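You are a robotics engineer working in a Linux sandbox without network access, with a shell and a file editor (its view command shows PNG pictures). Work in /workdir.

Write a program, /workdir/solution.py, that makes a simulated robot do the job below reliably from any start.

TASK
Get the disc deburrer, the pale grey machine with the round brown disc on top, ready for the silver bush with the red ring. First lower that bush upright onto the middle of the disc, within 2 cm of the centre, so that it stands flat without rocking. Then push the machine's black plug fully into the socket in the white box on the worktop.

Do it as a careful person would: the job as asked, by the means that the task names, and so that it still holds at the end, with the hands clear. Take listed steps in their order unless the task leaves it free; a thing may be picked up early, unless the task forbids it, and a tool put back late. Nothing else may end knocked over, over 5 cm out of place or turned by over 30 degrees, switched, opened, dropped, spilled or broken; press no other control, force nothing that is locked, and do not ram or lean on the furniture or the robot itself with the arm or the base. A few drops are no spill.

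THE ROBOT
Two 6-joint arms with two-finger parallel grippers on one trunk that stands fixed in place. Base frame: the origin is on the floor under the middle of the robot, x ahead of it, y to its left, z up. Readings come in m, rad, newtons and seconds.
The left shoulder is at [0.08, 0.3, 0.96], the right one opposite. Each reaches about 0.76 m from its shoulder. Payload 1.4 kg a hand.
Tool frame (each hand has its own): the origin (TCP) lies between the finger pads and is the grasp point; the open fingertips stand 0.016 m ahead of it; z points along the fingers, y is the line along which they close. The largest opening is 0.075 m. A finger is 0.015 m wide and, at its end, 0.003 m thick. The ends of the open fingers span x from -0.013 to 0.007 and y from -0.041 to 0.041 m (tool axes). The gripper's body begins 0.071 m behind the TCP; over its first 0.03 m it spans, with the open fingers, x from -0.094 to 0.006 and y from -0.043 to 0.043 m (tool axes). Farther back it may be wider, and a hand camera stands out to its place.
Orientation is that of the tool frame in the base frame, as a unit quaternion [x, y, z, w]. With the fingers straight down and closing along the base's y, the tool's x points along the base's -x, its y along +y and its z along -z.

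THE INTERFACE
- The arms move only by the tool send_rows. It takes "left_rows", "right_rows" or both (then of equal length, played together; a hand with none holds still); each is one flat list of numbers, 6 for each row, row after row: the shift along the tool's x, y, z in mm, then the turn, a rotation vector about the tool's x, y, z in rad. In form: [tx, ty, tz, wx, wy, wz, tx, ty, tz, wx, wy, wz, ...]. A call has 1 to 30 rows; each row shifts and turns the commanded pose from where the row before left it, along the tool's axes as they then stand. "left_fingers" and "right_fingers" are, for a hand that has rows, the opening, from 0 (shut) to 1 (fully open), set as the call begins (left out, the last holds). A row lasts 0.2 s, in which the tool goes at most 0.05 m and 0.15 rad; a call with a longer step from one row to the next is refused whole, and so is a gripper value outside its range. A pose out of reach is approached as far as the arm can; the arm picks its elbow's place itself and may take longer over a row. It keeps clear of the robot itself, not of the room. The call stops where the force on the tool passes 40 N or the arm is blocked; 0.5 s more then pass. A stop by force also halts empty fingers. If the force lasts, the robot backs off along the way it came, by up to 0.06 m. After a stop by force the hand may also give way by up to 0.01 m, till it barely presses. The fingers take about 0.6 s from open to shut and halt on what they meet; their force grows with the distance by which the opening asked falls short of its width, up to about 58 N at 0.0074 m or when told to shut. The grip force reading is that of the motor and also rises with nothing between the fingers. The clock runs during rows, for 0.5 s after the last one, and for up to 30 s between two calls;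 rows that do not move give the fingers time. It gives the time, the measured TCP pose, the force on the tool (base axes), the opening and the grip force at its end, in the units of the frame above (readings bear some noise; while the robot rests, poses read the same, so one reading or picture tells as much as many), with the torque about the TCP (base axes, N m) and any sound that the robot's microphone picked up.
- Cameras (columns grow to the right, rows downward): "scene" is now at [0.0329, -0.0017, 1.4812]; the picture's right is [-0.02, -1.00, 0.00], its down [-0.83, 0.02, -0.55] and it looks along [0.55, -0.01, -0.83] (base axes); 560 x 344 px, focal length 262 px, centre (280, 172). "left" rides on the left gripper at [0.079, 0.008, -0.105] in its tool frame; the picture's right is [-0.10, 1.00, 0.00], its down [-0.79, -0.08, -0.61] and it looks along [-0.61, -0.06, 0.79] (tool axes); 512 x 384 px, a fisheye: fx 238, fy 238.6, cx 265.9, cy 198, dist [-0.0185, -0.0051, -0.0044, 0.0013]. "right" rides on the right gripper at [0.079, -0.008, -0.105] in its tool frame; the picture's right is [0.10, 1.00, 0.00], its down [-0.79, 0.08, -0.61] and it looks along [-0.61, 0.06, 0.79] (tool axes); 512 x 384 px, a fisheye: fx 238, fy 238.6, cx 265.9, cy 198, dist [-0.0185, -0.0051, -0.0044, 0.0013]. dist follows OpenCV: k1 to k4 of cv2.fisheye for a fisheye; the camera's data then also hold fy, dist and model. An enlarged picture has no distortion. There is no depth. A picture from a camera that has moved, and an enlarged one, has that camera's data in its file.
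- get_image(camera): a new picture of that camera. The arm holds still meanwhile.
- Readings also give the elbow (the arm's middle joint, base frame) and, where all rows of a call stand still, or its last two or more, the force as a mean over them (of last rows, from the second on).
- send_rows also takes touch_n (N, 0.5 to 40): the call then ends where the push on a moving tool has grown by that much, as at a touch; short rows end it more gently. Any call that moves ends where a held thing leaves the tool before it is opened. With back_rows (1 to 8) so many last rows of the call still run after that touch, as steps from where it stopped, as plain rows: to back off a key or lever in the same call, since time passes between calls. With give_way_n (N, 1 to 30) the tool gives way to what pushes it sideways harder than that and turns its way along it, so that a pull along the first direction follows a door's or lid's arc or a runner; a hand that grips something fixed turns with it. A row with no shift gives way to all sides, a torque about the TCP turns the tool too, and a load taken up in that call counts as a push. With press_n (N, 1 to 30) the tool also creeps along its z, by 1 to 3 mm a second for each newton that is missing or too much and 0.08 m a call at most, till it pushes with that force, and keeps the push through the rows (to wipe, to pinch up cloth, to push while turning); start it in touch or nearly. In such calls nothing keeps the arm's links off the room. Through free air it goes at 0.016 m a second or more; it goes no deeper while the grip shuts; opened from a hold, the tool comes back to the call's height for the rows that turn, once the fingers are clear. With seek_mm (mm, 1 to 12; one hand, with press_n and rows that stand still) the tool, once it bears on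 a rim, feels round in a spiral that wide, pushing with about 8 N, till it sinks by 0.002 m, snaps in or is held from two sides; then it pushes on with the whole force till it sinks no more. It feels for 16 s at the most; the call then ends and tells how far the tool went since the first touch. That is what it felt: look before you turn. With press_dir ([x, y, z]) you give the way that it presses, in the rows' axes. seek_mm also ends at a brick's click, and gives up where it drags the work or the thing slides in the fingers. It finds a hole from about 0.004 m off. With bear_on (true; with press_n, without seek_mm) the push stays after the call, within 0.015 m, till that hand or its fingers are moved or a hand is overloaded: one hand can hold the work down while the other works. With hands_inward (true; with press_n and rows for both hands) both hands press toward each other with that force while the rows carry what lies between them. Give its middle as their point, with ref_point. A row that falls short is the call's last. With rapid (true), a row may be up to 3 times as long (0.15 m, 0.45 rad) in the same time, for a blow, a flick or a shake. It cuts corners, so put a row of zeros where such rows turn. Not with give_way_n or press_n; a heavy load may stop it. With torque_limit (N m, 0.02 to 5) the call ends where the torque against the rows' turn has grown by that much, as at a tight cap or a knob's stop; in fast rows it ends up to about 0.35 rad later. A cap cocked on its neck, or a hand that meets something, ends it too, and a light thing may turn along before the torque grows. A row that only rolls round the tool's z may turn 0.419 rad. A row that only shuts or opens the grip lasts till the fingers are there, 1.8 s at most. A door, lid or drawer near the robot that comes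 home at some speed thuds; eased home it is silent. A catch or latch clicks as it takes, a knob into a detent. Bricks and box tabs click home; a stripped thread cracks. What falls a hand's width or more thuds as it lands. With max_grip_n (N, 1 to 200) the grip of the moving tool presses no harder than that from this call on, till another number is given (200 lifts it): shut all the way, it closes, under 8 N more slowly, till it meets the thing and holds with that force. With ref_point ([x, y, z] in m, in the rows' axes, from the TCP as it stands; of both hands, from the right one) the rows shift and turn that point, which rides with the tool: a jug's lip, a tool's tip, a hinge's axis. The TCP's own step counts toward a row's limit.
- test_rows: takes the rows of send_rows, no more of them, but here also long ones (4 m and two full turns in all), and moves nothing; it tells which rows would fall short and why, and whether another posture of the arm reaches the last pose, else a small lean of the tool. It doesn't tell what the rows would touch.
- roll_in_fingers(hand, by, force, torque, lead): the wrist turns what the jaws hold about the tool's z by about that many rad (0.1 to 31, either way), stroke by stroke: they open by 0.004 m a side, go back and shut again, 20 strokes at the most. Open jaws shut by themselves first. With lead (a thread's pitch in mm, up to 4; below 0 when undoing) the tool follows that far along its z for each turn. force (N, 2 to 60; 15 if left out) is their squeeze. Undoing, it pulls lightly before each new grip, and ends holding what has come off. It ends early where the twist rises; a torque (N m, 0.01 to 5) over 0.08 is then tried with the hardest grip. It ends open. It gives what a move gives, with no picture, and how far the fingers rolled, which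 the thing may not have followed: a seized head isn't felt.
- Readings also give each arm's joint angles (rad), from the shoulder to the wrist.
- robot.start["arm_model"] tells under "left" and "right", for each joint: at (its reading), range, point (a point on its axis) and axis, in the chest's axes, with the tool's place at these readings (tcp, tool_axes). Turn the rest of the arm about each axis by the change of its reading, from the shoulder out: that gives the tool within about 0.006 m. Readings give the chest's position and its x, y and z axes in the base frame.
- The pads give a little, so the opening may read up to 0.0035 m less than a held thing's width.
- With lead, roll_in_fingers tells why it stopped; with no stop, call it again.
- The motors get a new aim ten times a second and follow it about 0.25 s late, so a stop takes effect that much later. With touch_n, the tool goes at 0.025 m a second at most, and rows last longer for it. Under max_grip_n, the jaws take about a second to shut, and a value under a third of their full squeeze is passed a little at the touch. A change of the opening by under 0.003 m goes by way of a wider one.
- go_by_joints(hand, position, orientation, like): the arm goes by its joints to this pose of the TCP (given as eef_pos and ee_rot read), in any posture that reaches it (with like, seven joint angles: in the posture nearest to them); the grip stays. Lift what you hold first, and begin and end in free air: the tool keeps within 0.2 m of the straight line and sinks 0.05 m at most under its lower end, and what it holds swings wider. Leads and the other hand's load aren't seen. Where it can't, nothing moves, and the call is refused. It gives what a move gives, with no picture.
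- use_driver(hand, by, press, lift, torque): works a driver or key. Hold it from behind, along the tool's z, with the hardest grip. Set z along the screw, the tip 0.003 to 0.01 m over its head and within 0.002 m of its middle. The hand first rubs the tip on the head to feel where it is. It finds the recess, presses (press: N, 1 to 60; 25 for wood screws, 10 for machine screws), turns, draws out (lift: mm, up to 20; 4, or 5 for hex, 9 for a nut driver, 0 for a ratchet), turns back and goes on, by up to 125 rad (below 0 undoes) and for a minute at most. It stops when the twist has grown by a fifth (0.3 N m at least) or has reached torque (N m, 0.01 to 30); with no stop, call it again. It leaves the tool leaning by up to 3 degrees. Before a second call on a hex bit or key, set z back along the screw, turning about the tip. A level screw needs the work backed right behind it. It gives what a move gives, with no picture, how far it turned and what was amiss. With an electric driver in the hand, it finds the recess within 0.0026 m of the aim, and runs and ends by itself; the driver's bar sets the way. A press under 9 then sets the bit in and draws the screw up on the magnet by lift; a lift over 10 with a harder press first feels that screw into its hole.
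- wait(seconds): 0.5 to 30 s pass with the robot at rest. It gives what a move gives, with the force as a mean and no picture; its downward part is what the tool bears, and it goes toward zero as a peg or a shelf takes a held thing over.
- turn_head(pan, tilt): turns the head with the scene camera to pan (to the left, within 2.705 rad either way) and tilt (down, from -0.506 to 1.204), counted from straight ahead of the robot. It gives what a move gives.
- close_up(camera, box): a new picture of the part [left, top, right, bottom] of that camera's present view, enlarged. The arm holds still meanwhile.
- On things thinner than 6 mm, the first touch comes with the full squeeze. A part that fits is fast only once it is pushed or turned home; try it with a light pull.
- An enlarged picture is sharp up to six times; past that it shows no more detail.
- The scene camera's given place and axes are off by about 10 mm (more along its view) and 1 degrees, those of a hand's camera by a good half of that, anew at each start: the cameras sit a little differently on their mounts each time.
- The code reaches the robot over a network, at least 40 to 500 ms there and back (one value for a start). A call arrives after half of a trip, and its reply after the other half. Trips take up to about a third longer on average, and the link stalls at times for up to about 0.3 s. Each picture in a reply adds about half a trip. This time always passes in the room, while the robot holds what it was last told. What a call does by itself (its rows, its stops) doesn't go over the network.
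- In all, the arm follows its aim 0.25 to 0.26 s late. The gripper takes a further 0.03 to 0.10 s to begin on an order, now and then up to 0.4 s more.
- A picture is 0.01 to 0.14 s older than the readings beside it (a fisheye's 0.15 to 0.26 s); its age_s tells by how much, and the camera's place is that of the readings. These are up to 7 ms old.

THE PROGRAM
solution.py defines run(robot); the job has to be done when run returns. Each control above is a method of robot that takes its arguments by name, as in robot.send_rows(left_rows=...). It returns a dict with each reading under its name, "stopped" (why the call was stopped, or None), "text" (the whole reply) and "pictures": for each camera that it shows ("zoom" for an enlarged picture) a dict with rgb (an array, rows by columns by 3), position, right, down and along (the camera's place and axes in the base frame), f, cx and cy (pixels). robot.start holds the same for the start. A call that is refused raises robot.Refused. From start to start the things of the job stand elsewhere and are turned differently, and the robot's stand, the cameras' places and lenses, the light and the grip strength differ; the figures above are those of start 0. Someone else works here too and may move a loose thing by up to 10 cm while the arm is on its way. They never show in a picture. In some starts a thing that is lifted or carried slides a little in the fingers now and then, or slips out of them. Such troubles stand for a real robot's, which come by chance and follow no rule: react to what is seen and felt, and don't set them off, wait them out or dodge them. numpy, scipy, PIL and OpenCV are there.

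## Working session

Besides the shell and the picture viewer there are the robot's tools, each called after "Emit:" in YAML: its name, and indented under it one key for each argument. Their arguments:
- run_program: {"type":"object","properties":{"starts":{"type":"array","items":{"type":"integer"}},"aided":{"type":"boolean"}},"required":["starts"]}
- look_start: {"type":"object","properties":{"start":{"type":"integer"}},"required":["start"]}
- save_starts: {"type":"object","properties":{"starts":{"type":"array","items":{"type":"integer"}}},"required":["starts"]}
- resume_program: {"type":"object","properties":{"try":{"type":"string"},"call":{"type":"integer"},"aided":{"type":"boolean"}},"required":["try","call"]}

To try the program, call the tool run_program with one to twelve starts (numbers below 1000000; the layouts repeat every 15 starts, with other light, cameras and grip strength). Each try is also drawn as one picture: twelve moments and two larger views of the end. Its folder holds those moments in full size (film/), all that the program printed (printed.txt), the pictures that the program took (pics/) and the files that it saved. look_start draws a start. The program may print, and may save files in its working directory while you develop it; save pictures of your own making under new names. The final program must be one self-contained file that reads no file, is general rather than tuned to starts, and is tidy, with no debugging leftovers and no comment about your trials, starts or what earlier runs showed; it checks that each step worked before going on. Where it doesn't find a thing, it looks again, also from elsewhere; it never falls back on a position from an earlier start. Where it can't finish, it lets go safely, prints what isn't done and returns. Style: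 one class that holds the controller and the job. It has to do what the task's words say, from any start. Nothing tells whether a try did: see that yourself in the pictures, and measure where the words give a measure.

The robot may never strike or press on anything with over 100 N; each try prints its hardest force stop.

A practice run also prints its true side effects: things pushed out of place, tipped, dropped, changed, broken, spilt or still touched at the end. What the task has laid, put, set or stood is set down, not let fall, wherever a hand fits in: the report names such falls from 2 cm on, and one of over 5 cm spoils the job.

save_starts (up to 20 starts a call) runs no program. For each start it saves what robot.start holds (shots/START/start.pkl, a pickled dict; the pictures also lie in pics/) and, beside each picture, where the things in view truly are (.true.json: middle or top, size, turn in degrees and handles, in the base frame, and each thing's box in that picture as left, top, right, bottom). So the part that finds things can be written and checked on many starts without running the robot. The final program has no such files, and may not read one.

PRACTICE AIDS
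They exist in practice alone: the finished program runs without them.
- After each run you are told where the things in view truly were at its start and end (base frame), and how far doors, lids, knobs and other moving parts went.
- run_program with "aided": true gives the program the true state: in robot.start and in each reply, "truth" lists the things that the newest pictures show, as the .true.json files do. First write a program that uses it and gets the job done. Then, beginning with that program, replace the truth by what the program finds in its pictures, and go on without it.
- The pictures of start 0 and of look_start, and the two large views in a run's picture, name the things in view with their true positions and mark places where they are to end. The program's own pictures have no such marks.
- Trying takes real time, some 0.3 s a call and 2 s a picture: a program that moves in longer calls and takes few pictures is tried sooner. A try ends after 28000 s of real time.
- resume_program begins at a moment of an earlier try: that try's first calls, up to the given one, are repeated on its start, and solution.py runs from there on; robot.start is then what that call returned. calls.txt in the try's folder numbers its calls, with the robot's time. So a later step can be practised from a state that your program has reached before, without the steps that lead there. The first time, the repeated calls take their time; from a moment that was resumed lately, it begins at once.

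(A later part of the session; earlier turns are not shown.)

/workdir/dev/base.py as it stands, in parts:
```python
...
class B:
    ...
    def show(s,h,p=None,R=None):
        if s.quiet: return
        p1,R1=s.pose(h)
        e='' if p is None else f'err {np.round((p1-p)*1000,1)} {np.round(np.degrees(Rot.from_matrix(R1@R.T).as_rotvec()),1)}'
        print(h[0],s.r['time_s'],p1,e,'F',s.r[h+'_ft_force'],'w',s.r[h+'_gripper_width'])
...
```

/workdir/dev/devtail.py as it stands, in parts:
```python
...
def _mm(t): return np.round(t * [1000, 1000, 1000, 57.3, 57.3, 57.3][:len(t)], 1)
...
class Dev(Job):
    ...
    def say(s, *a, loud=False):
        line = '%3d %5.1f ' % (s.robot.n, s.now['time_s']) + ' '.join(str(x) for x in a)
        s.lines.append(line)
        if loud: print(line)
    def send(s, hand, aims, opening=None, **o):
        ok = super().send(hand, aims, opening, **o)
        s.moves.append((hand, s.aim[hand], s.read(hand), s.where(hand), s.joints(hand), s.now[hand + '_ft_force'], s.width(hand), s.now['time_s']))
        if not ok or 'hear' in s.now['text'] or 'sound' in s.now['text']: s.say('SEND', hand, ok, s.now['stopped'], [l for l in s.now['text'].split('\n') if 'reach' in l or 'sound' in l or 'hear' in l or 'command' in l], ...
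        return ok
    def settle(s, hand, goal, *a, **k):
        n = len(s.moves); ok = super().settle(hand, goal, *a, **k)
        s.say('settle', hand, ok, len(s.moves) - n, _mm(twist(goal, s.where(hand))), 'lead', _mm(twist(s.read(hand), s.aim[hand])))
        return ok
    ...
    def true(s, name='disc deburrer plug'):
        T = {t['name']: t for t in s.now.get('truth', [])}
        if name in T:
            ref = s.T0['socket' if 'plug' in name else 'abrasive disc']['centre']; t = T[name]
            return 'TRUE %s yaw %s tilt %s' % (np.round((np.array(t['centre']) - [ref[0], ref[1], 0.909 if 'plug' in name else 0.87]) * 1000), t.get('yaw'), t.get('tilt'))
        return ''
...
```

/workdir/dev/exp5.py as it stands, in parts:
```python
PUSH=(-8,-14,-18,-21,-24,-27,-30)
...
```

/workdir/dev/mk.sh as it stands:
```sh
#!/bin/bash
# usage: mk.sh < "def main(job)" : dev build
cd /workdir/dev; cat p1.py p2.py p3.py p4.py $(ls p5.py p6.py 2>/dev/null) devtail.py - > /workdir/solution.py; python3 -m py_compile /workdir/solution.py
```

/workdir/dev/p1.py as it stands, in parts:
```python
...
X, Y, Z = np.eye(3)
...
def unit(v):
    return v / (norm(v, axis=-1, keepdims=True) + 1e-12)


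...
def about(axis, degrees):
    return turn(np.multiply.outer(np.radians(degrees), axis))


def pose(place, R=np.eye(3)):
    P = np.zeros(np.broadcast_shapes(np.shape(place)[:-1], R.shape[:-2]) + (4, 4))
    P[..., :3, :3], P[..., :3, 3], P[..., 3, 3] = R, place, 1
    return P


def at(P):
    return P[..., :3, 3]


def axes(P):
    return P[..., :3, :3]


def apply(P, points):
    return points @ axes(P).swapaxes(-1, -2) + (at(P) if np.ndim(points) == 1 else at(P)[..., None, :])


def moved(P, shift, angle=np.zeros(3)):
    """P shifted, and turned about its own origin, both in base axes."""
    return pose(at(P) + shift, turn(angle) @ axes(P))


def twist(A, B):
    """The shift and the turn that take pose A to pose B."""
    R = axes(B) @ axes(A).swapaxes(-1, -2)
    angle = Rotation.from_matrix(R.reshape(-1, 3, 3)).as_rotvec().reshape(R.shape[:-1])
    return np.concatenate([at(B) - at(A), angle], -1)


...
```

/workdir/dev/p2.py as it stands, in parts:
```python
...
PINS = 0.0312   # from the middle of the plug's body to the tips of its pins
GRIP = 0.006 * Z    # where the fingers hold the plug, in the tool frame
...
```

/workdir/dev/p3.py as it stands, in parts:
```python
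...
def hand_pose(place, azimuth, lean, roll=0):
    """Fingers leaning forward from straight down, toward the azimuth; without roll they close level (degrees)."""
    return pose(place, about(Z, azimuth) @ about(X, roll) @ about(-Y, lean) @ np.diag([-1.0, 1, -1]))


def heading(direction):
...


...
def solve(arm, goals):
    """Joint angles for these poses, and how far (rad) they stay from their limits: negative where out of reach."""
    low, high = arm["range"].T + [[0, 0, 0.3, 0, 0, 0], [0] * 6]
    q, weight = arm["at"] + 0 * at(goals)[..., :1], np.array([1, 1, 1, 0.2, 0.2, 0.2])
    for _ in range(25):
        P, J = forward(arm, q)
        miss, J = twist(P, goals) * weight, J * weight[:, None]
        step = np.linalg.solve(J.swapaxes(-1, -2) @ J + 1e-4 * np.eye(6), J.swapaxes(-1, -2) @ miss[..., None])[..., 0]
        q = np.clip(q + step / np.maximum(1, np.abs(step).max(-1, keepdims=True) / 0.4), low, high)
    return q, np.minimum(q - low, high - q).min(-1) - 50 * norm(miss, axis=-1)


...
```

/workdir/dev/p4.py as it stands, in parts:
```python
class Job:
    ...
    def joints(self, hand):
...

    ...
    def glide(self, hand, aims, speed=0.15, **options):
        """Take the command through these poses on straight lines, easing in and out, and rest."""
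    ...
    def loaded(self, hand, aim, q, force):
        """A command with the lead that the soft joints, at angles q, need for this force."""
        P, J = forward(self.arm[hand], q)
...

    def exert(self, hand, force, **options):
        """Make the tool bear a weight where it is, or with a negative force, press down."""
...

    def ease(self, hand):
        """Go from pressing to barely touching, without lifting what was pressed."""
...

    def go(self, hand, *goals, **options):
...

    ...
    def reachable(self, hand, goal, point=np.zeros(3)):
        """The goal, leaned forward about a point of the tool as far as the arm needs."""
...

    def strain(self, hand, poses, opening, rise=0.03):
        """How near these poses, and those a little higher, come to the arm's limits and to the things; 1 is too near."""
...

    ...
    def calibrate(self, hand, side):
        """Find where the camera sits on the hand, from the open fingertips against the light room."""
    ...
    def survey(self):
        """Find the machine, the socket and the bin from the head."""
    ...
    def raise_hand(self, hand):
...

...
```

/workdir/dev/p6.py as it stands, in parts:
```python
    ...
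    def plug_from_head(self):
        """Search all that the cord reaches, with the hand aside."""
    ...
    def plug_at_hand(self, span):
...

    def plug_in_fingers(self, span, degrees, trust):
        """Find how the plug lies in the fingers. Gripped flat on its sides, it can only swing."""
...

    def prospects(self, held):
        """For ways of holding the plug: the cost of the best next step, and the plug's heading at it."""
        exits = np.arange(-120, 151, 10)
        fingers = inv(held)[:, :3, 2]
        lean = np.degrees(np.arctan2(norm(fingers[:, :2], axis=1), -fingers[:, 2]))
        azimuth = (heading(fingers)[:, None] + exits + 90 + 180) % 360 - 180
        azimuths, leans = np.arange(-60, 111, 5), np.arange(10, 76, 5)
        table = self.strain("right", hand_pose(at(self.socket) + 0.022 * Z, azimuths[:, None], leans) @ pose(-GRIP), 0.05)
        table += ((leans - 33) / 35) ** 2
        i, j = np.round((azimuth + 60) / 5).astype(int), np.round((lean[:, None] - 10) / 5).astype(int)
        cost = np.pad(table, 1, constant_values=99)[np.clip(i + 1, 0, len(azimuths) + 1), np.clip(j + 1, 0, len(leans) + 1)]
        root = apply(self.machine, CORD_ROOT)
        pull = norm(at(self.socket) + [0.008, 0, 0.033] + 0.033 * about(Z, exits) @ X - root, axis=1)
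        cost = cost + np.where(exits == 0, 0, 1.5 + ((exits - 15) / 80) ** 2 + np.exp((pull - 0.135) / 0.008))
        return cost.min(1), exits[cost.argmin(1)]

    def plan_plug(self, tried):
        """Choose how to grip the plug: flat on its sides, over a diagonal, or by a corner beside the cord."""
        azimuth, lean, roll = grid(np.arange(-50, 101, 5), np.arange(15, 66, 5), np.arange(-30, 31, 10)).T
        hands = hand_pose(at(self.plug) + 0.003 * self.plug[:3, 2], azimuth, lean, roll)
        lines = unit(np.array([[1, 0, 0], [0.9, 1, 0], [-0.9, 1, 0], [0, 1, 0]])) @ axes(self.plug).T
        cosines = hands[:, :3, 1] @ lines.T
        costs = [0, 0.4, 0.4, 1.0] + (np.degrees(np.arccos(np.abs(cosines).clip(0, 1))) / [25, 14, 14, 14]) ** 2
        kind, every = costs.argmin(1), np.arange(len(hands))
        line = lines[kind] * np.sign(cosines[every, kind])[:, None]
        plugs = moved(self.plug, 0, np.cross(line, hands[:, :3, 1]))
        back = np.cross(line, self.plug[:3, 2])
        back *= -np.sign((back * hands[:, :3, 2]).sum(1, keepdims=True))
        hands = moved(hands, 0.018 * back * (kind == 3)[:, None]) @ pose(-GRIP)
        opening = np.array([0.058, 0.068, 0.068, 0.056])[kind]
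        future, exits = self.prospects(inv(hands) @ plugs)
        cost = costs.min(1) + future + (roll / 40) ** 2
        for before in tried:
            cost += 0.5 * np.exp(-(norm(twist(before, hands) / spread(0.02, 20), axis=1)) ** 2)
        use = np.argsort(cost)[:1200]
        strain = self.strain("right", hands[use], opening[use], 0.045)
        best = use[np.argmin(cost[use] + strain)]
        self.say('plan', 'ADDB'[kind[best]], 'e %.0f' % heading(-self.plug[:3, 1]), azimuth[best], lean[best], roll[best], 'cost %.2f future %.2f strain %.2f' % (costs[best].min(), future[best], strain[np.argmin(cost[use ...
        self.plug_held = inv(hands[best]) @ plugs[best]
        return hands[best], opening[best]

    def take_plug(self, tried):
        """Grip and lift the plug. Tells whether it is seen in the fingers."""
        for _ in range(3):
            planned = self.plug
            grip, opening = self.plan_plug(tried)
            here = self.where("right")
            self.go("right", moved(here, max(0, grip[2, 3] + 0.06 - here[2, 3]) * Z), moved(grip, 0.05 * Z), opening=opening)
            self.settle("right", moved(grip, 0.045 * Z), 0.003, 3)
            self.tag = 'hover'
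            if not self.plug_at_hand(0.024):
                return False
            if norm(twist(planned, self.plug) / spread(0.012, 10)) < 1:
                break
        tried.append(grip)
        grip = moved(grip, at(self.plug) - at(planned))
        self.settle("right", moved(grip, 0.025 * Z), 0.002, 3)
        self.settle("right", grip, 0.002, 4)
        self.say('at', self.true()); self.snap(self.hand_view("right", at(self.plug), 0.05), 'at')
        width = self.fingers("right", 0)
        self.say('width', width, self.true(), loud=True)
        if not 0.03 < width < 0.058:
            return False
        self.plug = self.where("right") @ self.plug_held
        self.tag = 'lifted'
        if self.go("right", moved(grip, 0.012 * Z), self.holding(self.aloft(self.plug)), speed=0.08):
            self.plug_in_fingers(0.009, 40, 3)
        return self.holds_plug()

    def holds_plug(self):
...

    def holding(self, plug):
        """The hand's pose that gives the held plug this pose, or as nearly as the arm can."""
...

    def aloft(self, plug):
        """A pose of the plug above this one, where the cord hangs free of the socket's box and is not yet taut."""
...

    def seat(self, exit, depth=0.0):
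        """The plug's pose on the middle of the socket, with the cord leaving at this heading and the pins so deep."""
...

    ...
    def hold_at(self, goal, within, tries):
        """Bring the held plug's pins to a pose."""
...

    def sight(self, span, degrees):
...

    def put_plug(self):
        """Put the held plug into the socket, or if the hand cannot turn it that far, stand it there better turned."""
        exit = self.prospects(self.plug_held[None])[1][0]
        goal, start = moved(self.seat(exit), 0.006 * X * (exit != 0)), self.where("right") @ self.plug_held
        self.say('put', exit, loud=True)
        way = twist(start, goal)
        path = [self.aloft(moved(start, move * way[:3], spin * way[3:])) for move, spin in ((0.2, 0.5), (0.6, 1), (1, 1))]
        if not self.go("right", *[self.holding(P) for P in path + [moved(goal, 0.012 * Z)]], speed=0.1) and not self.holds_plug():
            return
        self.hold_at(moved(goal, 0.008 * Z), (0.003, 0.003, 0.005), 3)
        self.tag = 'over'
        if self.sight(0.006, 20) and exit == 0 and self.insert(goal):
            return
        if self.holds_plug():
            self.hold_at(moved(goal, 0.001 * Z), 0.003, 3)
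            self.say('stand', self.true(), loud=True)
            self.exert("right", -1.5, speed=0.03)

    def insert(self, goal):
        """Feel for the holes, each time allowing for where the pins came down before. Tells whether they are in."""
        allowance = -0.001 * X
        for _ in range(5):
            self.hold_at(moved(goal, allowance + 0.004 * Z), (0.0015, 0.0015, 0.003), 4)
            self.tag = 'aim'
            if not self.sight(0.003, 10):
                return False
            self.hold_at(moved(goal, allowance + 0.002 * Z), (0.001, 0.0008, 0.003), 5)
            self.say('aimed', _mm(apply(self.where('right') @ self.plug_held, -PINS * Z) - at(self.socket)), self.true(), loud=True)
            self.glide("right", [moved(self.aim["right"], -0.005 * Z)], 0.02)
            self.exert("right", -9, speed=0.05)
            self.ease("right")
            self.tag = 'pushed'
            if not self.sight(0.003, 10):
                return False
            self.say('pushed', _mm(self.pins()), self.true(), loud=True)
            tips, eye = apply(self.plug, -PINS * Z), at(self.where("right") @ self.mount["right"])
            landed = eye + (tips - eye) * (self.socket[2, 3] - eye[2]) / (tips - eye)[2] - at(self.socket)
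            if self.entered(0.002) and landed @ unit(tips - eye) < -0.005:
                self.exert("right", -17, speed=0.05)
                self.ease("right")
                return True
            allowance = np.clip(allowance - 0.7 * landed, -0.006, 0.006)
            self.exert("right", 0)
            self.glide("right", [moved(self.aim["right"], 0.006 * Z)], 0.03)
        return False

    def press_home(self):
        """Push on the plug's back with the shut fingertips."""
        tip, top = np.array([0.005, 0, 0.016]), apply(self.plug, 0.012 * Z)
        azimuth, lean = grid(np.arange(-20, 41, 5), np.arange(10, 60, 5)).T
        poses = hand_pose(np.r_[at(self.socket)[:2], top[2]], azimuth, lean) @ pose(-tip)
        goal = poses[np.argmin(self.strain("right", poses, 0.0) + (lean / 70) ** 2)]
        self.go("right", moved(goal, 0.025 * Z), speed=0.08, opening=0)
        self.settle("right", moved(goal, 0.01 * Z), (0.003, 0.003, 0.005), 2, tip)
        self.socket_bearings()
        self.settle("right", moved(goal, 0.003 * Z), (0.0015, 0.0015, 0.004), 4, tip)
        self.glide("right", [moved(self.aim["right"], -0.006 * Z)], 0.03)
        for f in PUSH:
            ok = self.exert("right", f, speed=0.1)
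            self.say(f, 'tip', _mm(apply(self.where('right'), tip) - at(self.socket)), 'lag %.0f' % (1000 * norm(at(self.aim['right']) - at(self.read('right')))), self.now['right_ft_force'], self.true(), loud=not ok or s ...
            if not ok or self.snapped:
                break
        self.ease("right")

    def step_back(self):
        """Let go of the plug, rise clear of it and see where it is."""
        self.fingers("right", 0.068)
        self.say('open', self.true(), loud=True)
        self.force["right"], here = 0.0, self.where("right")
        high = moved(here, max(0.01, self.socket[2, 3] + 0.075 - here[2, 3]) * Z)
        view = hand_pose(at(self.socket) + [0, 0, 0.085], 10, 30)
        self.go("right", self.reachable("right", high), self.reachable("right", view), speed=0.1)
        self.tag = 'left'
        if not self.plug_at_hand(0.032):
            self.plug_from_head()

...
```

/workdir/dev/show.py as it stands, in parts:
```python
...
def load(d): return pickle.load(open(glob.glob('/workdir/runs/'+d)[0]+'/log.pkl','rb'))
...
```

```bash
cd /workdir/dev; OMP_NUM_THREADS=1 python3 - <<'E'
exec(open('/workdir/dev/show.py').read().split("if __name__")[0])
for d in ('024_start13','024_start6','024_start12'):
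    L=load(d); S=L['state']; arm=S['arm']['right']
    if d=='024_start13': print([(e['pic'],e['tag'],round(e['t'])) for e in L['log'] if e['fn']!='find_socket' and (e['t']<70 or e['t']>215)]); print(arm['range'])
    M=S['moves']; prev=None
    for k,m in enumerate(M):
        hand,aim,read,where,q,F,w,t=m
        qa=solve(dict(arm,range=arm['range']+[-3,3]),aim)[0]
        lag=norm(at(aim)-at(read))
        if (lag<1e-6) or lag>0.11 or (k+1<len(M) and norm(at(M[k+1][1])-at(M[k+1][2]))<1e-6): print(d[9:],'%.1f'%t,'q',q,'dq',qa-q,'lag %.0f %.0f'%(lag*1000,np.degrees(norm(twist(read,aim)[3:]))),F)
E
```

```text
[(2, '', 1), (4, 'head', 12), (5, 'head2', 12), (7, 'hover', 22), (8, 'at', 32), (9, 'lifted', 37), (11, 'over', 48), (13, 'left', 62), (15, 'head', 68), (15, 'head', 68), (16, 'head2', 68), (44, 'left', 221), (46, 'hover', 227), (48, 'left', 233), (50, 'hover', 242), (51, 'at', 249), (52, 'lifted', 253), (54, 'over', 257), (56, 'aim', 262), (58, 'pushed', 275), (60, 'left', 287), (63, 'left', 312), (65, 'head', 317), (66, 'head2', 317), (68, 'hover', 325), (70, 'left', 330), (73, 'left', 347), (76, 'left', 365)]
[[-2.58  3.02]
 [-1.54  2.06]
 [ 0.03  3.05]
 [-1.54  1.54]
 [ 0.03  3.11]
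 [-2.06  2.06]]
13 45.9 q [-0.02  0.96  0.55  1.19  0.81 -1.1 ] dq [ 0.01  0.04 -0.08  0.09 -0.01  0.  ] lag 11 3 [10.0, -0.7, 0.7]
13 48.0 q [-0.01  0.98  0.5   1.18  0.82 -1.11] dq [-0.    0.01 -0.01  0.01  0.   -0.  ] lag 0 0 [4.3, -1.2, -3.4]
13 52.6 q [-0.03  0.98  0.47  1.22  0.72 -1.13] dq [ 0.    0.05 -0.03  0.02 -0.02 -0.  ] lag 18 3 [-9.1, 0.6, -4.2]
13 54.4 q [-0.04  1.03  0.5   1.24  0.72 -1.13] dq [-0.   -0.    0.01 -0.   -0.   -0.  ] lag 0 0 [3.7, -0.4, 2.0]
13 221.0 q [0.2  0.81 0.58 1.03 1.57 0.07] dq [-0.01  0.05 -0.01  0.03 -0.01 -0.01] lag 25 3 [-12.0, -1.3, -4.6]
13 225.4 q [0.2  0.91 0.48 1.14 1.58 0.07] dq [ 0.   -0.    0.01 -0.    0.    0.  ] lag 0 0 [-0.3, 0.3, -2.7]
13 226.6 q [0.2  0.9  0.53 1.14 1.59 0.07] dq [ 0.    0.   -0.01  0.01 -0.   -0.  ] lag 0 0 [10.5, 2.6, 4.2]
13 302.1 q [0.18 0.68 1.09 0.7  1.56 0.06] dq [-0.    0.13  0.09  0.17  0.   -0.  ] lag 127 22 [-1.9, -1.0, 16.9]
13 303.4 q [0.18 0.69 1.08 0.72 1.56 0.05] dq [-0.    0.16  0.09  0.19  0.    0.  ] lag 144 25 [-2.4, -0.1, 21.4]
13 304.8 q [0.18 0.72 1.06 0.73 1.56 0.06] dq [-0.    0.18  0.1   0.21  0.   -0.  ] lag 157 28 [-1.8, 0.7, 24.4]
6 65.3 q [0.36 0.4  1.72 0.17 1.83 0.24] dq [ 0.    0.01 -0.    0.04 -0.   -0.  ] lag 11 2 [-0.2, -1.0, -0.6]
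6 72.3 q [0.36 0.41 1.72 0.17 1.82 0.24] dq [-0.  0.  0.  0. -0. -0.] lag 0 0 [-0.5, 0.2, 3.8]
6 97.7 q [0.29 0.69 1.07 0.89 1.57 0.02] dq [-0.    0.15  0.08  0.14  0.    0.  ] lag 118 21 [-3.4, 0.0, 23.2]
6 99.5 q [0.29 0.68 1.06 0.87 1.57 0.03] dq [-0.  0. -0.  0. -0. -0.] lag 0 0 [-0.9, -0.7, 3.4]
6 127.0 q [0.29 0.69 1.08 0.89 1.57 0.03] dq [-0.    0.17  0.07  0.16 -0.    0.  ] lag 122 23 [-2.9, -0.2, 26.9]
6 128.6 q [0.29 0.69 1.05 0.88 1.57 0.03] dq [ 0.  0.  0. -0.  0. -0.] lag 0 0 [-0.2, 0.2, 1.9]
12 77.3 q [0.38 0.47 1.54 0.41 1.84 0.32] dq [ 0.    0.09  0.07  0.22 -0.03  0.  ] lag 114 22 [-0.6, -1.4, 13.2]
12 97.7 q [0.31 0.65 1.11 0.84 1.61 0.07] dq [-0.    0.13  0.09  0.14 -0.01 -0.  ] lag 114 21 [-3.0, -0.9, 22.0]
12 99.0 q [0.31 0.68 1.09 0.86 1.6  0.07] dq [-0.    0.15  0.11  0.15 -0.   -0.  ] lag 127 23 [-3.2, -0.3, 23.1]
```

```bash
cd /workdir/dev; sed -i 's/\[\[0, 0, 0.3, 0, 0, 0\], \[0\] \* 6\]/[[0, 0, 0.53, 0, 0, 0], [0] * 6]/' p3.py; grep -n "0.53" p3.py; cat > exp6.py <<'E'
RESUME=('024_start6',80)
def main(job):
    tip=np.array([0.005,0,0.016]); arm=job.arm['right']; wide=dict(arm,range=arm['range']+[-3,3])
    def rep():
        q=job.joints('right'); return 'dq %s lag %.0f %.0f F %s tip %s'%(np.round(100*(solve(wide,job.aim['right'])[0]-q)), 1000*norm(at(job.aim['right'])-at(job.read('right'))), np.degrees(norm(twist(job.read('right'),job.aim['right'])[3:])), job.now['right_ft_force'], _mm(apply(job.where('right'),tip)-at(job.socket)))
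    for lean,mode in ((26,'step'),(45,'step'),(26,'jump'),(26,'press')):
        goal=hand_pose(at(job.socket)+0.0245*Z,10,lean)@pose(-tip)
        job.force['right']=0.0
        job.go('right',moved(goal,0.02*Z),opening=0); job.settle('right',moved(goal,0.003*Z),(0.002,0.002,0.004),3,tip)
        job.glide('right',[moved(job.aim['right'],-0.006*Z)],0.03)
        job.exert('right',-8); job.exert('right',-14)
        if mode=='step':
            for f in np.arange(16,36,1.5):
                last=rep()
                if not job.exert('right',-f,speed=0.1): break
            job.say(lean,f,last,loud=True)
        if mode=='jump':
            job.exert('right',-21); job.say(rep(),loud=True)
            aim=job.loaded('right',job.aim['right'],job.joints('right'),-9*Z); job.force['right']=-30.
            job.send('right',[aim]); job.say('jump',rep(),loud=True)
            job.send('right',[job.aim['right']]*3); job.say('rest',rep(),loud=True)
        if mode=='press':
            job.exert('right',-21); job.say(rep(),loud=True)
            job.send('right',[job.aim['right']]*10,press_n=30,press_dir=(-Z@axes(job.aim['right'])).tolist()); job.say('press',rep(),job.now['text'][:300],loud=True)
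        job.ease('right')
E
sed -i "s/\[l for l in s.now\['text'\].split('\\\\n') if 'reach' in l or 'sound' in l or 'hear' in l or 'command' in l\]/[l[:90] for l in s.now['text'].split('\\\\n') if 'reach' in l or 'sound' in l or 'hear' in l]/; s/s.say('SEND', hand, ok, s.now\['stopped'\],/s.say('SEND', hand, ok, str(s.now['stopped'])[:85],/" devtail.py; grep -n SEND devtail.py | cut -c1-260; bash mk.sh < exp6.py
```

```text
44:    low, high = arm["range"].T + [[0, 0, 0.53, 0, 0, 0], [0] * 6]
37:        if not ok or 'hear' in s.now['text'] or 'sound' in s.now['text']: s.say('SEND', hand, ok, str(s.now['stopped'])[:85], [l[:90] for l in s.now['text'].split('\n') if 'reach' in l or 'sound' in l or 'hear' in l], loud=True)
```

Emit:
resume_program:
  try: "024_start6"
  call: 80

```text
start 6: the program ran to its end; ended at 209 s after 45 calls; force stops 0; side effects: deburrer plug is still touched; picture: runs/025_start6/film.png
truly, at the start (base frame, m): red-ringed short bush middle [0.577, 0.139, 0.899], turned 96.0 degrees; abrasive disc middle [0.597, 0.0, 0.961], turned to 0.0 degrees (shut 0.0, open 360.0); disc deburrer plug middle [0.652, -0.14, 0.891], turned 154.0 degrees; socket middle [0.557, -0.147, 0.898], turned 90.0 degrees; reject bin middle [0.64, 0.26, 0.915], turned 90.0 degrees; suction head middle [0.595, -0.53, 0.89], turned 90.0 degrees; vent button middle [0.595, -0.53, 0.922], slid to -0.0 (shut 0.0, open 0.003); disc deburrer cord middle [0.656, -0.115, 0.887]; machined bush middle [0.8, -0.142, 0.902], turned 90.0 degrees; finished part carrier middle [0.8, -0.11, 0.876], turned 90.0 degrees
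truly, at the end (base frame, m): red-ringed short bush middle [0.577, 0.139, 0.899], turned 96.0 degrees; abrasive disc middle [0.597, 0.0, 0.961], turned to 0.0 degrees (shut 0.0, open 360.0); disc deburrer plug middle [0.557, -0.147, 0.912], turned 90.0 degrees; socket middle [0.557, -0.147, 0.898], turned 90.0 degrees; disc deburrer cord middle [0.619, -0.131, 0.894]; reject bin middle [0.64, 0.26, 0.915], turned 90.0 degrees; machined bush middle [0.8, -0.142, 0.902], turned 90.0 degrees; finished part carrier middle [0.8, -0.11, 0.876], turned 90.0 degrees; machined bush middle [0.868, -0.142, 0.902], turned 90.0 degrees; machined bush middle [0.868, -0.077, 0.902], turned 90.0 degrees; square cover plate middle [0.876, -0.31, 0.871], turned 86.0 degrees; parts scale middle [0.87, 0.09, 0.879], turned 90.0 degrees; square cover plate middle [0.878, -0.415, 0.871], turned 91.0 degrees
truly, parts that move: abrasive disc turns from 0 (shut) to 360 (open) degrees: 0 at the start, 0 to 0 on the way, 0 at the end; vent button slides from 0 (shut) to 3 (open) mm: -0 at the start, -0 to -0 on the way, -0 at the end
 94 157.7 SEND right False stopped in row 2 (right hand): the arm was blocked (hand on something outside); the c []
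 94 157.7 26 26.5 dq [ 0. 17.  6.  9. -2.  0.] lag 110 18 F [-5.6, -1.5, 25.8] tip [-4.9 -2.5 11.2]
105 175.8 SEND right False stopped in row 2 (right hand): the arm was blocked (hand on something outside); the c []
105 175.8 45 20.5 dq [-0. 12.  8. 18. -1.  0.] lag 120 22 F [-4.7, -1.5, 21.0] tip [-5.2 -0.6 15. ]
114 189.6 dq [-1. 13.  6. 11.  1. -0.] lag 92 16 F [-6.4, -1.8, 19.8] tip [ 0.9 -0.9 18.6]
115 191.2 SEND right False stopped in row 1 (right hand): the arm was blocked (hand on something outside); the c []
115 191.2 jump dq [-0. -0.  0. -0.  0. -0.] lag 0 0 F [3.0, 2.2, 4.2] tip [ 4.6  1.  23.9]
116 192.7 rest dq [-0. -0.  0. -0.  0. -0.] lag 0 0 F [-0.9, -1.0, 2.9] tip [ 4.6  1.  24.2]
123 203.6 dq [ 0. 13.  6. 10. -0.  0.] lag 92 17 F [-4.2, -1.0, 20.5] tip [-2.8 -2.2 18.7]
124 206.6 press dq [ 0. 14.  1. 15. -0.  0.] lag 86 17 F [-1.4, -0.2, 28.3] tip [-2.5 -2.3 11.4] time_s: 206.6
left_eef_pos: [0.3972, 0.302, 0.8859]
left_ee_rot: [0.001, 1.0, 0.002, 0.001]
left_ft_force: [0.0, 0.3, -0.1]
left_mean force: [-0.42, 0.08, 0.1]
left_wrist_torque: [-0.02, -0.01, 0.01]
left_gripper_width: 0.075
left_gripper_force: 0.1
left_joint angles: [-0.003, 0.466, 0.0, 1.627, 1.0
```

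```bash
cd /workdir/dev; cat > exp6.py <<'E'
RESUME=('024_start13',208)
def main(job):
    tip=np.array([0.005,0,0.016]); arm=job.arm['right']; wide=dict(arm,range=arm['range']+[-3,3])
    def rep():
        q=job.joints('right'); return 'lag %s %.0f F %s tip %s'%(_mm(at(job.aim['right'])-at(job.read('right'))), np.degrees(norm(twist(job.read('right'),job.aim['right'])[3:])), job.now['right_ft_force'], _mm(apply(job.where('right'),tip)-at(job.socket)))
    job.force['right']=0.0; job.go('right',moved(job.where('right'),0.03*Z))
    for lean,own in ((30,14),(30,18)):
        goal=hand_pose(at(job.socket)+0.0245*Z,0,lean)@pose(-tip)
        job.force['right']=0.0
        job.go('right',moved(goal,0.02*Z),opening=0); job.settle('right',moved(goal,0.003*Z),(0.002,0.002,0.004),3,tip)
        job.glide('right',[moved(job.aim['right'],-0.006*Z)],0.03)
        job.exert('right',-8); job.exert('right',-own); job.say(rep(),loud=True)
        aim=job.aim['right']; d=unit(at(job.loaded('right',aim,job.joints('right'),-Z))-at(aim))
        job.send('right',[aim]*20,press_n=30,press_dir=(d@axes(aim)).tolist()); job.say('press',d,rep(),[l for l in job.now['text'].split('\n') if not l.startswith(('left','chest','head','right_j','right_e','right_g'))],loud=True)
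        job.send('right',[aim]*3); job.say('rest',rep(),loud=True)
        job.ease('right'); job.say('eased',rep(),loud=True)
E
bash mk.sh < exp6.py
```

```text
(no output)
```

Emit:
resume_program:
  try: "024_start13"
  call: 208

```text
start 13: the program crashed; ended at 323 s after 8 calls; force stops 4, the hardest at 40 N; side effects: deburrer plug is still touched; picture: runs/026_start13/film.png
truly, at the start (base frame, m): red-ringed short bush middle [0.568, 0.098, 0.899], turned 152.0 degrees; abrasive disc middle [0.647, -0.05, 0.961], turned to 0.0 degrees (shut 0.0, open 360.0); disc deburrer plug middle [0.713, -0.201, 0.891], turned 3.0 degrees; socket middle [0.607, -0.197, 0.898], turned 90.0 degrees; reject bin middle [0.69, 0.21, 0.915], turned 90.0 degrees; suction head middle [0.645, -0.58, 0.89], turned 90.0 degrees; vent button middle [0.645, -0.58, 0.922], slid to -0.0 (shut 0.0, open 0.003)
truly, at the end (base frame, m): red-ringed short bush middle [0.568, 0.098, 0.899], turned 152.0 degrees; abrasive disc middle [0.647, -0.05, 0.961], turned to 0.0 degrees (shut 0.0, open 360.0); disc deburrer plug middle [0.607, -0.197, 0.912], turned 90.0 degrees; socket middle [0.607, -0.197, 0.898], turned 90.0 degrees; disc deburrer cord middle [0.672, -0.177, 0.893]; machined bush middle [0.85, -0.192, 0.902], turned 90.0 degrees; finished part carrier middle [0.85, -0.16, 0.876], turned 90.0 degrees; reject bin middle [0.69, 0.21, 0.915], turned 90.0 degrees; machined bush middle [0.918, -0.192, 0.902], turned 90.0 degrees; machined bush middle [0.918, -0.127, 0.902], turned 90.0 degrees; square cover plate middle [0.926, -0.36, 0.871], turned 86.0 degrees; suction head middle [0.645, -0.58, 0.89], turned 90.0 degrees; parts scale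 middle [0.92, 0.04, 0.879], turned 90.0 degrees; square cover plate middle [0.928, -0.465, 0.871], turned 91.0 degrees
truly, parts that move: abrasive disc turns from 0 (shut) to 360 (open) degrees: 0 at the start, 0 to 0 on the way, 0 at the end; vent button slides from 0 (shut) to 3 (open) mm: -0 at the start, -0 to -0 on the way, -0 at the end
214 318.4 lag [-45.2  -6.9 -86.5] 17 F [-6.2, -1.6, 13.6] tip [-1.7 -1.7 16.6]
215 322.7 SEND right False stopped in row 18 (right hand): the arm was blocked (hand on something outside); the  []
215 322.7 press [-0.4 -0.1 -0.9] lag [0. 0. 0.] 0 F [-6.4, -0.8, 1.4] tip [ 2.7 -0.8 23. ] ['time_s: 322.7', 'right_ft_force: [-6.4, -0.8, 1.4]', 'right_mean force: [-2.97, -0.43, 23.46]', 'right_wrist_torque: [-0.06, 0.12, -0.04]', "right joints allow a turn about the tool's z of: [1.745, -2.269]", 'stops so far: 5, the hardest at 40 N', 'stopped in row 18 (right hand): the arm was blocked (hand on something outside); the commanded pose is now the measured one']
Traceback (most recent call last):
  File "solution.py", line 1242, in run
    main(job)
    ~~~~^^^^^
  File "solution.py", line 1260, in main
    job.send('right',[aim]*3); job.say('rest',rep(),loud=True)
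    ~~~~~~~~^^^^^^^^^^^^^^^^^
  File "solution.py", line 1191, in send
    ok = super().send(hand, aims, opening, **o)
  File "solution.py", line 587, in send
    reply = self.robot.send_rows(**{hand + "_rows": (steps * spread(1000, np.degrees(1))).ravel().tolist()}, **options)
  File "solution.py", line 1229, in g
    return f(**k)
Refused: row 1 steps farther than a row can; nothing moved
```

```bash
cd /workdir/dev
cat > exp6.py <<'E'
RESUME=('024_start13',208)
def main(job):
    tip=np.array([0.005,0,0.016])
    def rep():
        return 'lag %s %.0f F %s tip %s'%(_mm(at(job.aim['right'])-at(job.read('right'))), np.degrees(norm(twist(job.read('right'),job.aim['right'])[3:])), job.now['right_ft_force'], _mm(apply(job.where('right'),tip)-at(job.socket)))
    job.force['right']=0.0; job.go('right',moved(job.where('right'),0.03*Z))
    for lean,own,n in ((30,14,8),(30,14,14),(30,18,10)):
        goal=hand_pose(at(job.socket)+0.0245*Z,0,lean)@pose(-tip)
        job.force['right']=0.0
        job.go('right',moved(goal,0.02*Z),opening=0); job.settle('right',moved(goal,0.003*Z),(0.002,0.002,0.004),3,tip)
        job.glide('right',[moved(job.aim['right'],-0.006*Z)],0.03)
        job.exert('right',-8); job.exert('right',-own); job.say(rep(),loud=True)
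        aim=job.aim['right']; d=unit(at(job.loaded('right',aim,job.joints('right'),-Z))-at(aim))
        job.send('right',[aim]*n,press_n=30,press_dir=(d@axes(aim)).tolist()); job.say('press',rep(),[l for l in job.now['text'].split('\n') if not l.startswith(('left','chest','head','right','time','stop'))],loud=True)
        job.send('right',[job.aim['right']]*3); job.say('rest',rep(),loud=True)
        job.ease('right'); job.say('eased',rep(),loud=True)
        job.force['right']=0.0; job.go('right',moved(goal,0.03*Z)); job.say('up',rep(),loud=True)
E
bash mk.sh < exp6.py
```

```text
(no output)
```

Emit:
resume_program:
  try: "024_start13"
  call: 208

```text
start 13: the program ran to its end; ended at 360 s after 31 calls; force stops 0; side effects: deburrer plug is still touched; picture: runs/027_start13/film.png
truly, at the start (base frame, m): red-ringed short bush middle [0.568, 0.098, 0.899], turned 152.0 degrees; abrasive disc middle [0.647, -0.05, 0.961], turned to 0.0 degrees (shut 0.0, open 360.0); disc deburrer plug middle [0.713, -0.201, 0.891], turned 3.0 degrees; socket middle [0.607, -0.197, 0.898], turned 90.0 degrees; reject bin middle [0.69, 0.21, 0.915], turned 90.0 degrees; suction head middle [0.645, -0.58, 0.89], turned 90.0 degrees; vent button middle [0.645, -0.58, 0.922], slid to -0.0 (shut 0.0, open 0.003)
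truly, at the end (base frame, m): red-ringed short bush middle [0.568, 0.098, 0.899], turned 152.0 degrees; abrasive disc middle [0.647, -0.05, 0.961], turned to 0.0 degrees (shut 0.0, open 360.0); disc deburrer plug middle [0.607, -0.197, 0.912], turned 90.0 degrees; socket middle [0.607, -0.197, 0.898], turned 90.0 degrees; disc deburrer cord middle [0.672, -0.178, 0.893]; machined bush middle [0.85, -0.192, 0.902], turned 90.0 degrees; finished part carrier middle [0.85, -0.16, 0.876], turned 90.0 degrees; reject bin middle [0.69, 0.21, 0.915], turned 90.0 degrees; machined bush middle [0.918, -0.192, 0.902], turned 90.0 degrees; machined bush middle [0.918, -0.127, 0.902], turned 90.0 degrees; square cover plate middle [0.926, -0.36, 0.871], turned 86.0 degrees; suction head middle [0.645, -0.58, 0.89], turned 90.0 degrees; parts scale middle [0.92, 0.04, 0.879], turned 90.0 degrees; square cover plate middle [0.928, -0.465, 0.871], turned 91.0 degrees
truly, parts that move: abrasive disc turns from 0 (shut) to 360 (open) degrees: 0 at the start, 0 to 0 on the way, 0 at the end; vent button slides from 0 (shut) to 3 (open) mm: -0 at the start, -0 to -0 on the way, -0 at the end
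214 318.2 lag [-44.7  -7.9 -84.4] 17 F [-4.3, -1.1, 12.4] tip [-1.3 -0.5 16.8]
215 320.5 press lag [-41.9  -6.9 -79.7] 21 F [-3.8, -0.5, 23.3] tip [-1.1 -1.  11.9] []
216 321.9 rest lag [-41.8  -6.9 -79.6] 21 F [-4.1, 0.0, 23.7] tip [-1.2 -1.1 11.9]
217 323.8 eased lag [ -0.9   0.6 -14.7] 9 F [0.4, 0.1, 10.0] tip [ 0.9 -1.4 21.7]
218 325.3 up lag [17.   3.3 30. ] 2 F [-6.4, -0.5, -1.7] tip [-12.7  -3.   24. ]
225 334.9 lag [-31.6  -7.6 -50.4] 18 F [-3.8, -0.6, 13.8] tip [ 1.2  0.9 16.4]
226 338.4 press lag [-27.6  -6.5 -39.3] 24 F [-5.4, -0.9, 26.7] tip [1.3 0.6 4.9] []
227 339.7 rest lag [-27.5  -6.5 -39.2] 24 F [-5.6, -0.4, 27.8] tip [1.2 0.6 4.8]
228 342.2 SEND right False stopped in row 6 (right hand): the arm was blocked (hand on something outside); the c []
228 342.2 eased lag [0. 0. 0.] 0 F [-1.2, 0.7, 0.7] tip [35.5  7.3 24.9]
229 344.3 up lag [ 0.1  0.3 -2.8] 0 F [-12.3, -2.7, -4.6] tip [ 1.6 -0.2 55.5]
235 352.6 lag [-54.3 -10.2 -79.6] 19 F [-0.1, 1.1, 18.0] tip [-1.5  0.2 16. ]
236 355.5 press lag [-49.7  -9.  -69.4] 24 F [-1.2, 0.2, 25.3] tip [-2.6 -0.3  5.5] []
237 356.8 rest lag [-49.6  -9.1 -69.4] 24 F [-2.0, -0.7, 24.6] tip [-2.7 -0.2  5.5]
238 358.7 eased lag [ -2.9  -1.4 -18.1] 11 F [-2.8, -1.0, 15.0] tip [ 1.7  1.4 20. ]
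239 360.3 up lag [ 9.1  1.5 30.6] 5 F [-3.0, -1.0, 1.1] tip [-3.2 -0.6 22.7]
```

```bash
cd /workdir/dev; python3 - <<'E'
s=open('p6.py').read()
a=s.index('    def prospects'); b=s.index('    def plan_plug')
s=s[:a]+'''    def stand(self, exit):
        """The plug's pose on the worktop behind the socket, with the cord leaving at this heading."""
        return self.socket @ pose([0.088, -0.005, self.table - self.socket[2, 3] + PINS], about(Z, 90 + exit))

    def prospects(self, held):
        """For ways of holding the plug: the cost of the best next step, and its heading then (NaN: into the socket)."""
        exits, azimuths, leans = np.arange(-130, 131, 10), np.arange(-60, 111, 5), np.arange(10, 76, 5)
        fingers = inv(held)[:, :3, 2]
        lean = np.degrees(np.arctan2(norm(fingers[:, :2], axis=1), -fingers[:, 2]))[:, None]
        azimuth = (heading(fingers)[:, None] + np.r_[0, exits] + 90 + 180) % 360 - 180
        places = np.array([at(self.seat(0, 0.006)), at(self.stand(0))]) + 0.003 * Z
        costs = self.strain("right", hand_pose(places[:, None, None], azimuths[:, None], leans) @ pose(-GRIP), 0.055)
        costs[0] += ((leans - 33) / 35) ** 2
        i, j = np.round((azimuth + 60) / 5).astype(int) + 1, np.round((lean - 10) / 5).astype(int) + 1
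        costs = np.pad(costs, ((0, 0), (1, 1), (1, 1)), constant_values=99)
        cost = costs[np.r_[0, np.ones_like(exits)], i.clip(0, len(azimuths) + 1), j.clip(0, len(leans) + 1)]
        cost[:, 1:] += 2 + ((exits - 15) / 80) ** 2
        return cost.min(1), np.r_[np.nan, exits][cost.argmin(1)]

'''+s[b:]
s=s.replace('''        self.plug = self.where("right") @ self.plug_held
        self.tag = 'lifted'
        if self.go("right", moved(grip, 0.012 * Z), self.holding(self.aloft(self.plug)), speed=0.08):
            self.plug_in_fingers(0.009, 40, 3)
        return self.holds_plug()
''','''        self.tag = 'lifted'
        if self.go("right", moved(grip, 0.03 * Z), speed=0.06):
            self.plug_in_fingers(0.009, 40, 3)
        return self.holds_plug()
''')
a=s.index('    def put_plug'); b=s.index('    def insert')
s=s[:a]+'''    def carry_plug(self, goal, gap, high):
        start = self.where("right") @ self.plug_held
        way = twist(start, goal)
        path = [self.aloft(moved(start, move * way[:3], spin * way[3:])) for move, spin in ((0, 0), (0.3, 0.7), (1, 1))]
        self.go("right", *[self.holding(P) for P in path * high + [moved(goal, (gap + 0.006) * Z)]], speed=0.1)
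        if self.holds_plug():
            self.hold_at(moved(goal, gap * Z), (0.003, 0.003, 0.005), 3)

    def put_plug(self):
        """Put the held plug into the socket, or if the hand cannot turn it that far, stand it down better turned."""
        exit = self.prospects(self.plug_held[None])[1][0]
        self.say('put', exit, loud=True)
        over_socket = np.isnan(exit)
        if over_socket:
            self.carry_plug(self.seat(0), 0.008, True)
            self.tag = 'over'
            if self.sight(0.006, 20) and self.insert(self.seat(0)):
                return
            exit = 0
        if self.holds_plug():
            self.carry_plug(self.stand(exit), 0.014, over_socket)
            self.tag = 'turned'
            self.sight(0.006, 20)
            self.hold_at(moved(self.stand(exit), 0.002 * Z), (0.004, 0.004, 0.003), 3)
            self.exert("right", -1.5, speed=0.03)
            self.say('stand', self.true(), loud=True)

'''+s[b:]
a=s.index('        for f in PUSH:'); b=s.index('    def step_back')
s=s[:a]+'''        if self.exert("right", -8) and self.exert("right", -15):
            aim = self.aim["right"]
            way = unit(at(self.loaded("right", aim, self.joints("right"), -Z)) - at(aim))
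            for creep in (0.055, 0.075):
                if self.snapped or not self.send("right", [self.aim["right"]] * 12, press_n=30, press_dir=list(way @ axes(aim))):
                    break
                self.aim["right"] = moved(aim, creep * way)
                self.say('pressed', self.now['right_ft_force'], _mm(apply(self.where('right'), tip) - at(self.socket)), self.true(), loud=True)
        self.force["right"], clear = 0.0, self.reachable("right", moved(goal, 0.045 * Z) @ pose(0 * Z, about(-Y, 10)))
        if not self.go("right", clear, speed=0.2):
            self.go("right", clear)
        self.aim["right"] = self.read("right")

'''+s[b:]
open('p6.py','w').write(s)
E
cat > exp6.py <<'E'
def main(job):
    job.survey(); job.raise_hand('right'); job.calibrate('right',-1); job.plug_from_head()
    if job.take_plug([]): job.put_plug()
    job.fingers('right',0.068); job.say('open',job.true(),loud=True)
    job.force['right']=0.; job.go('right',job.reachable('right',moved(job.where('right'),0.05*Z)),speed=0.06); job.say('up',job.true(),loud=True)
    job.tag='left'; job.plug_at_hand(0.024); job.say('end',job.true(),loud=True)
E
bash mk.sh < exp6.py
```

```text
(no output)
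```

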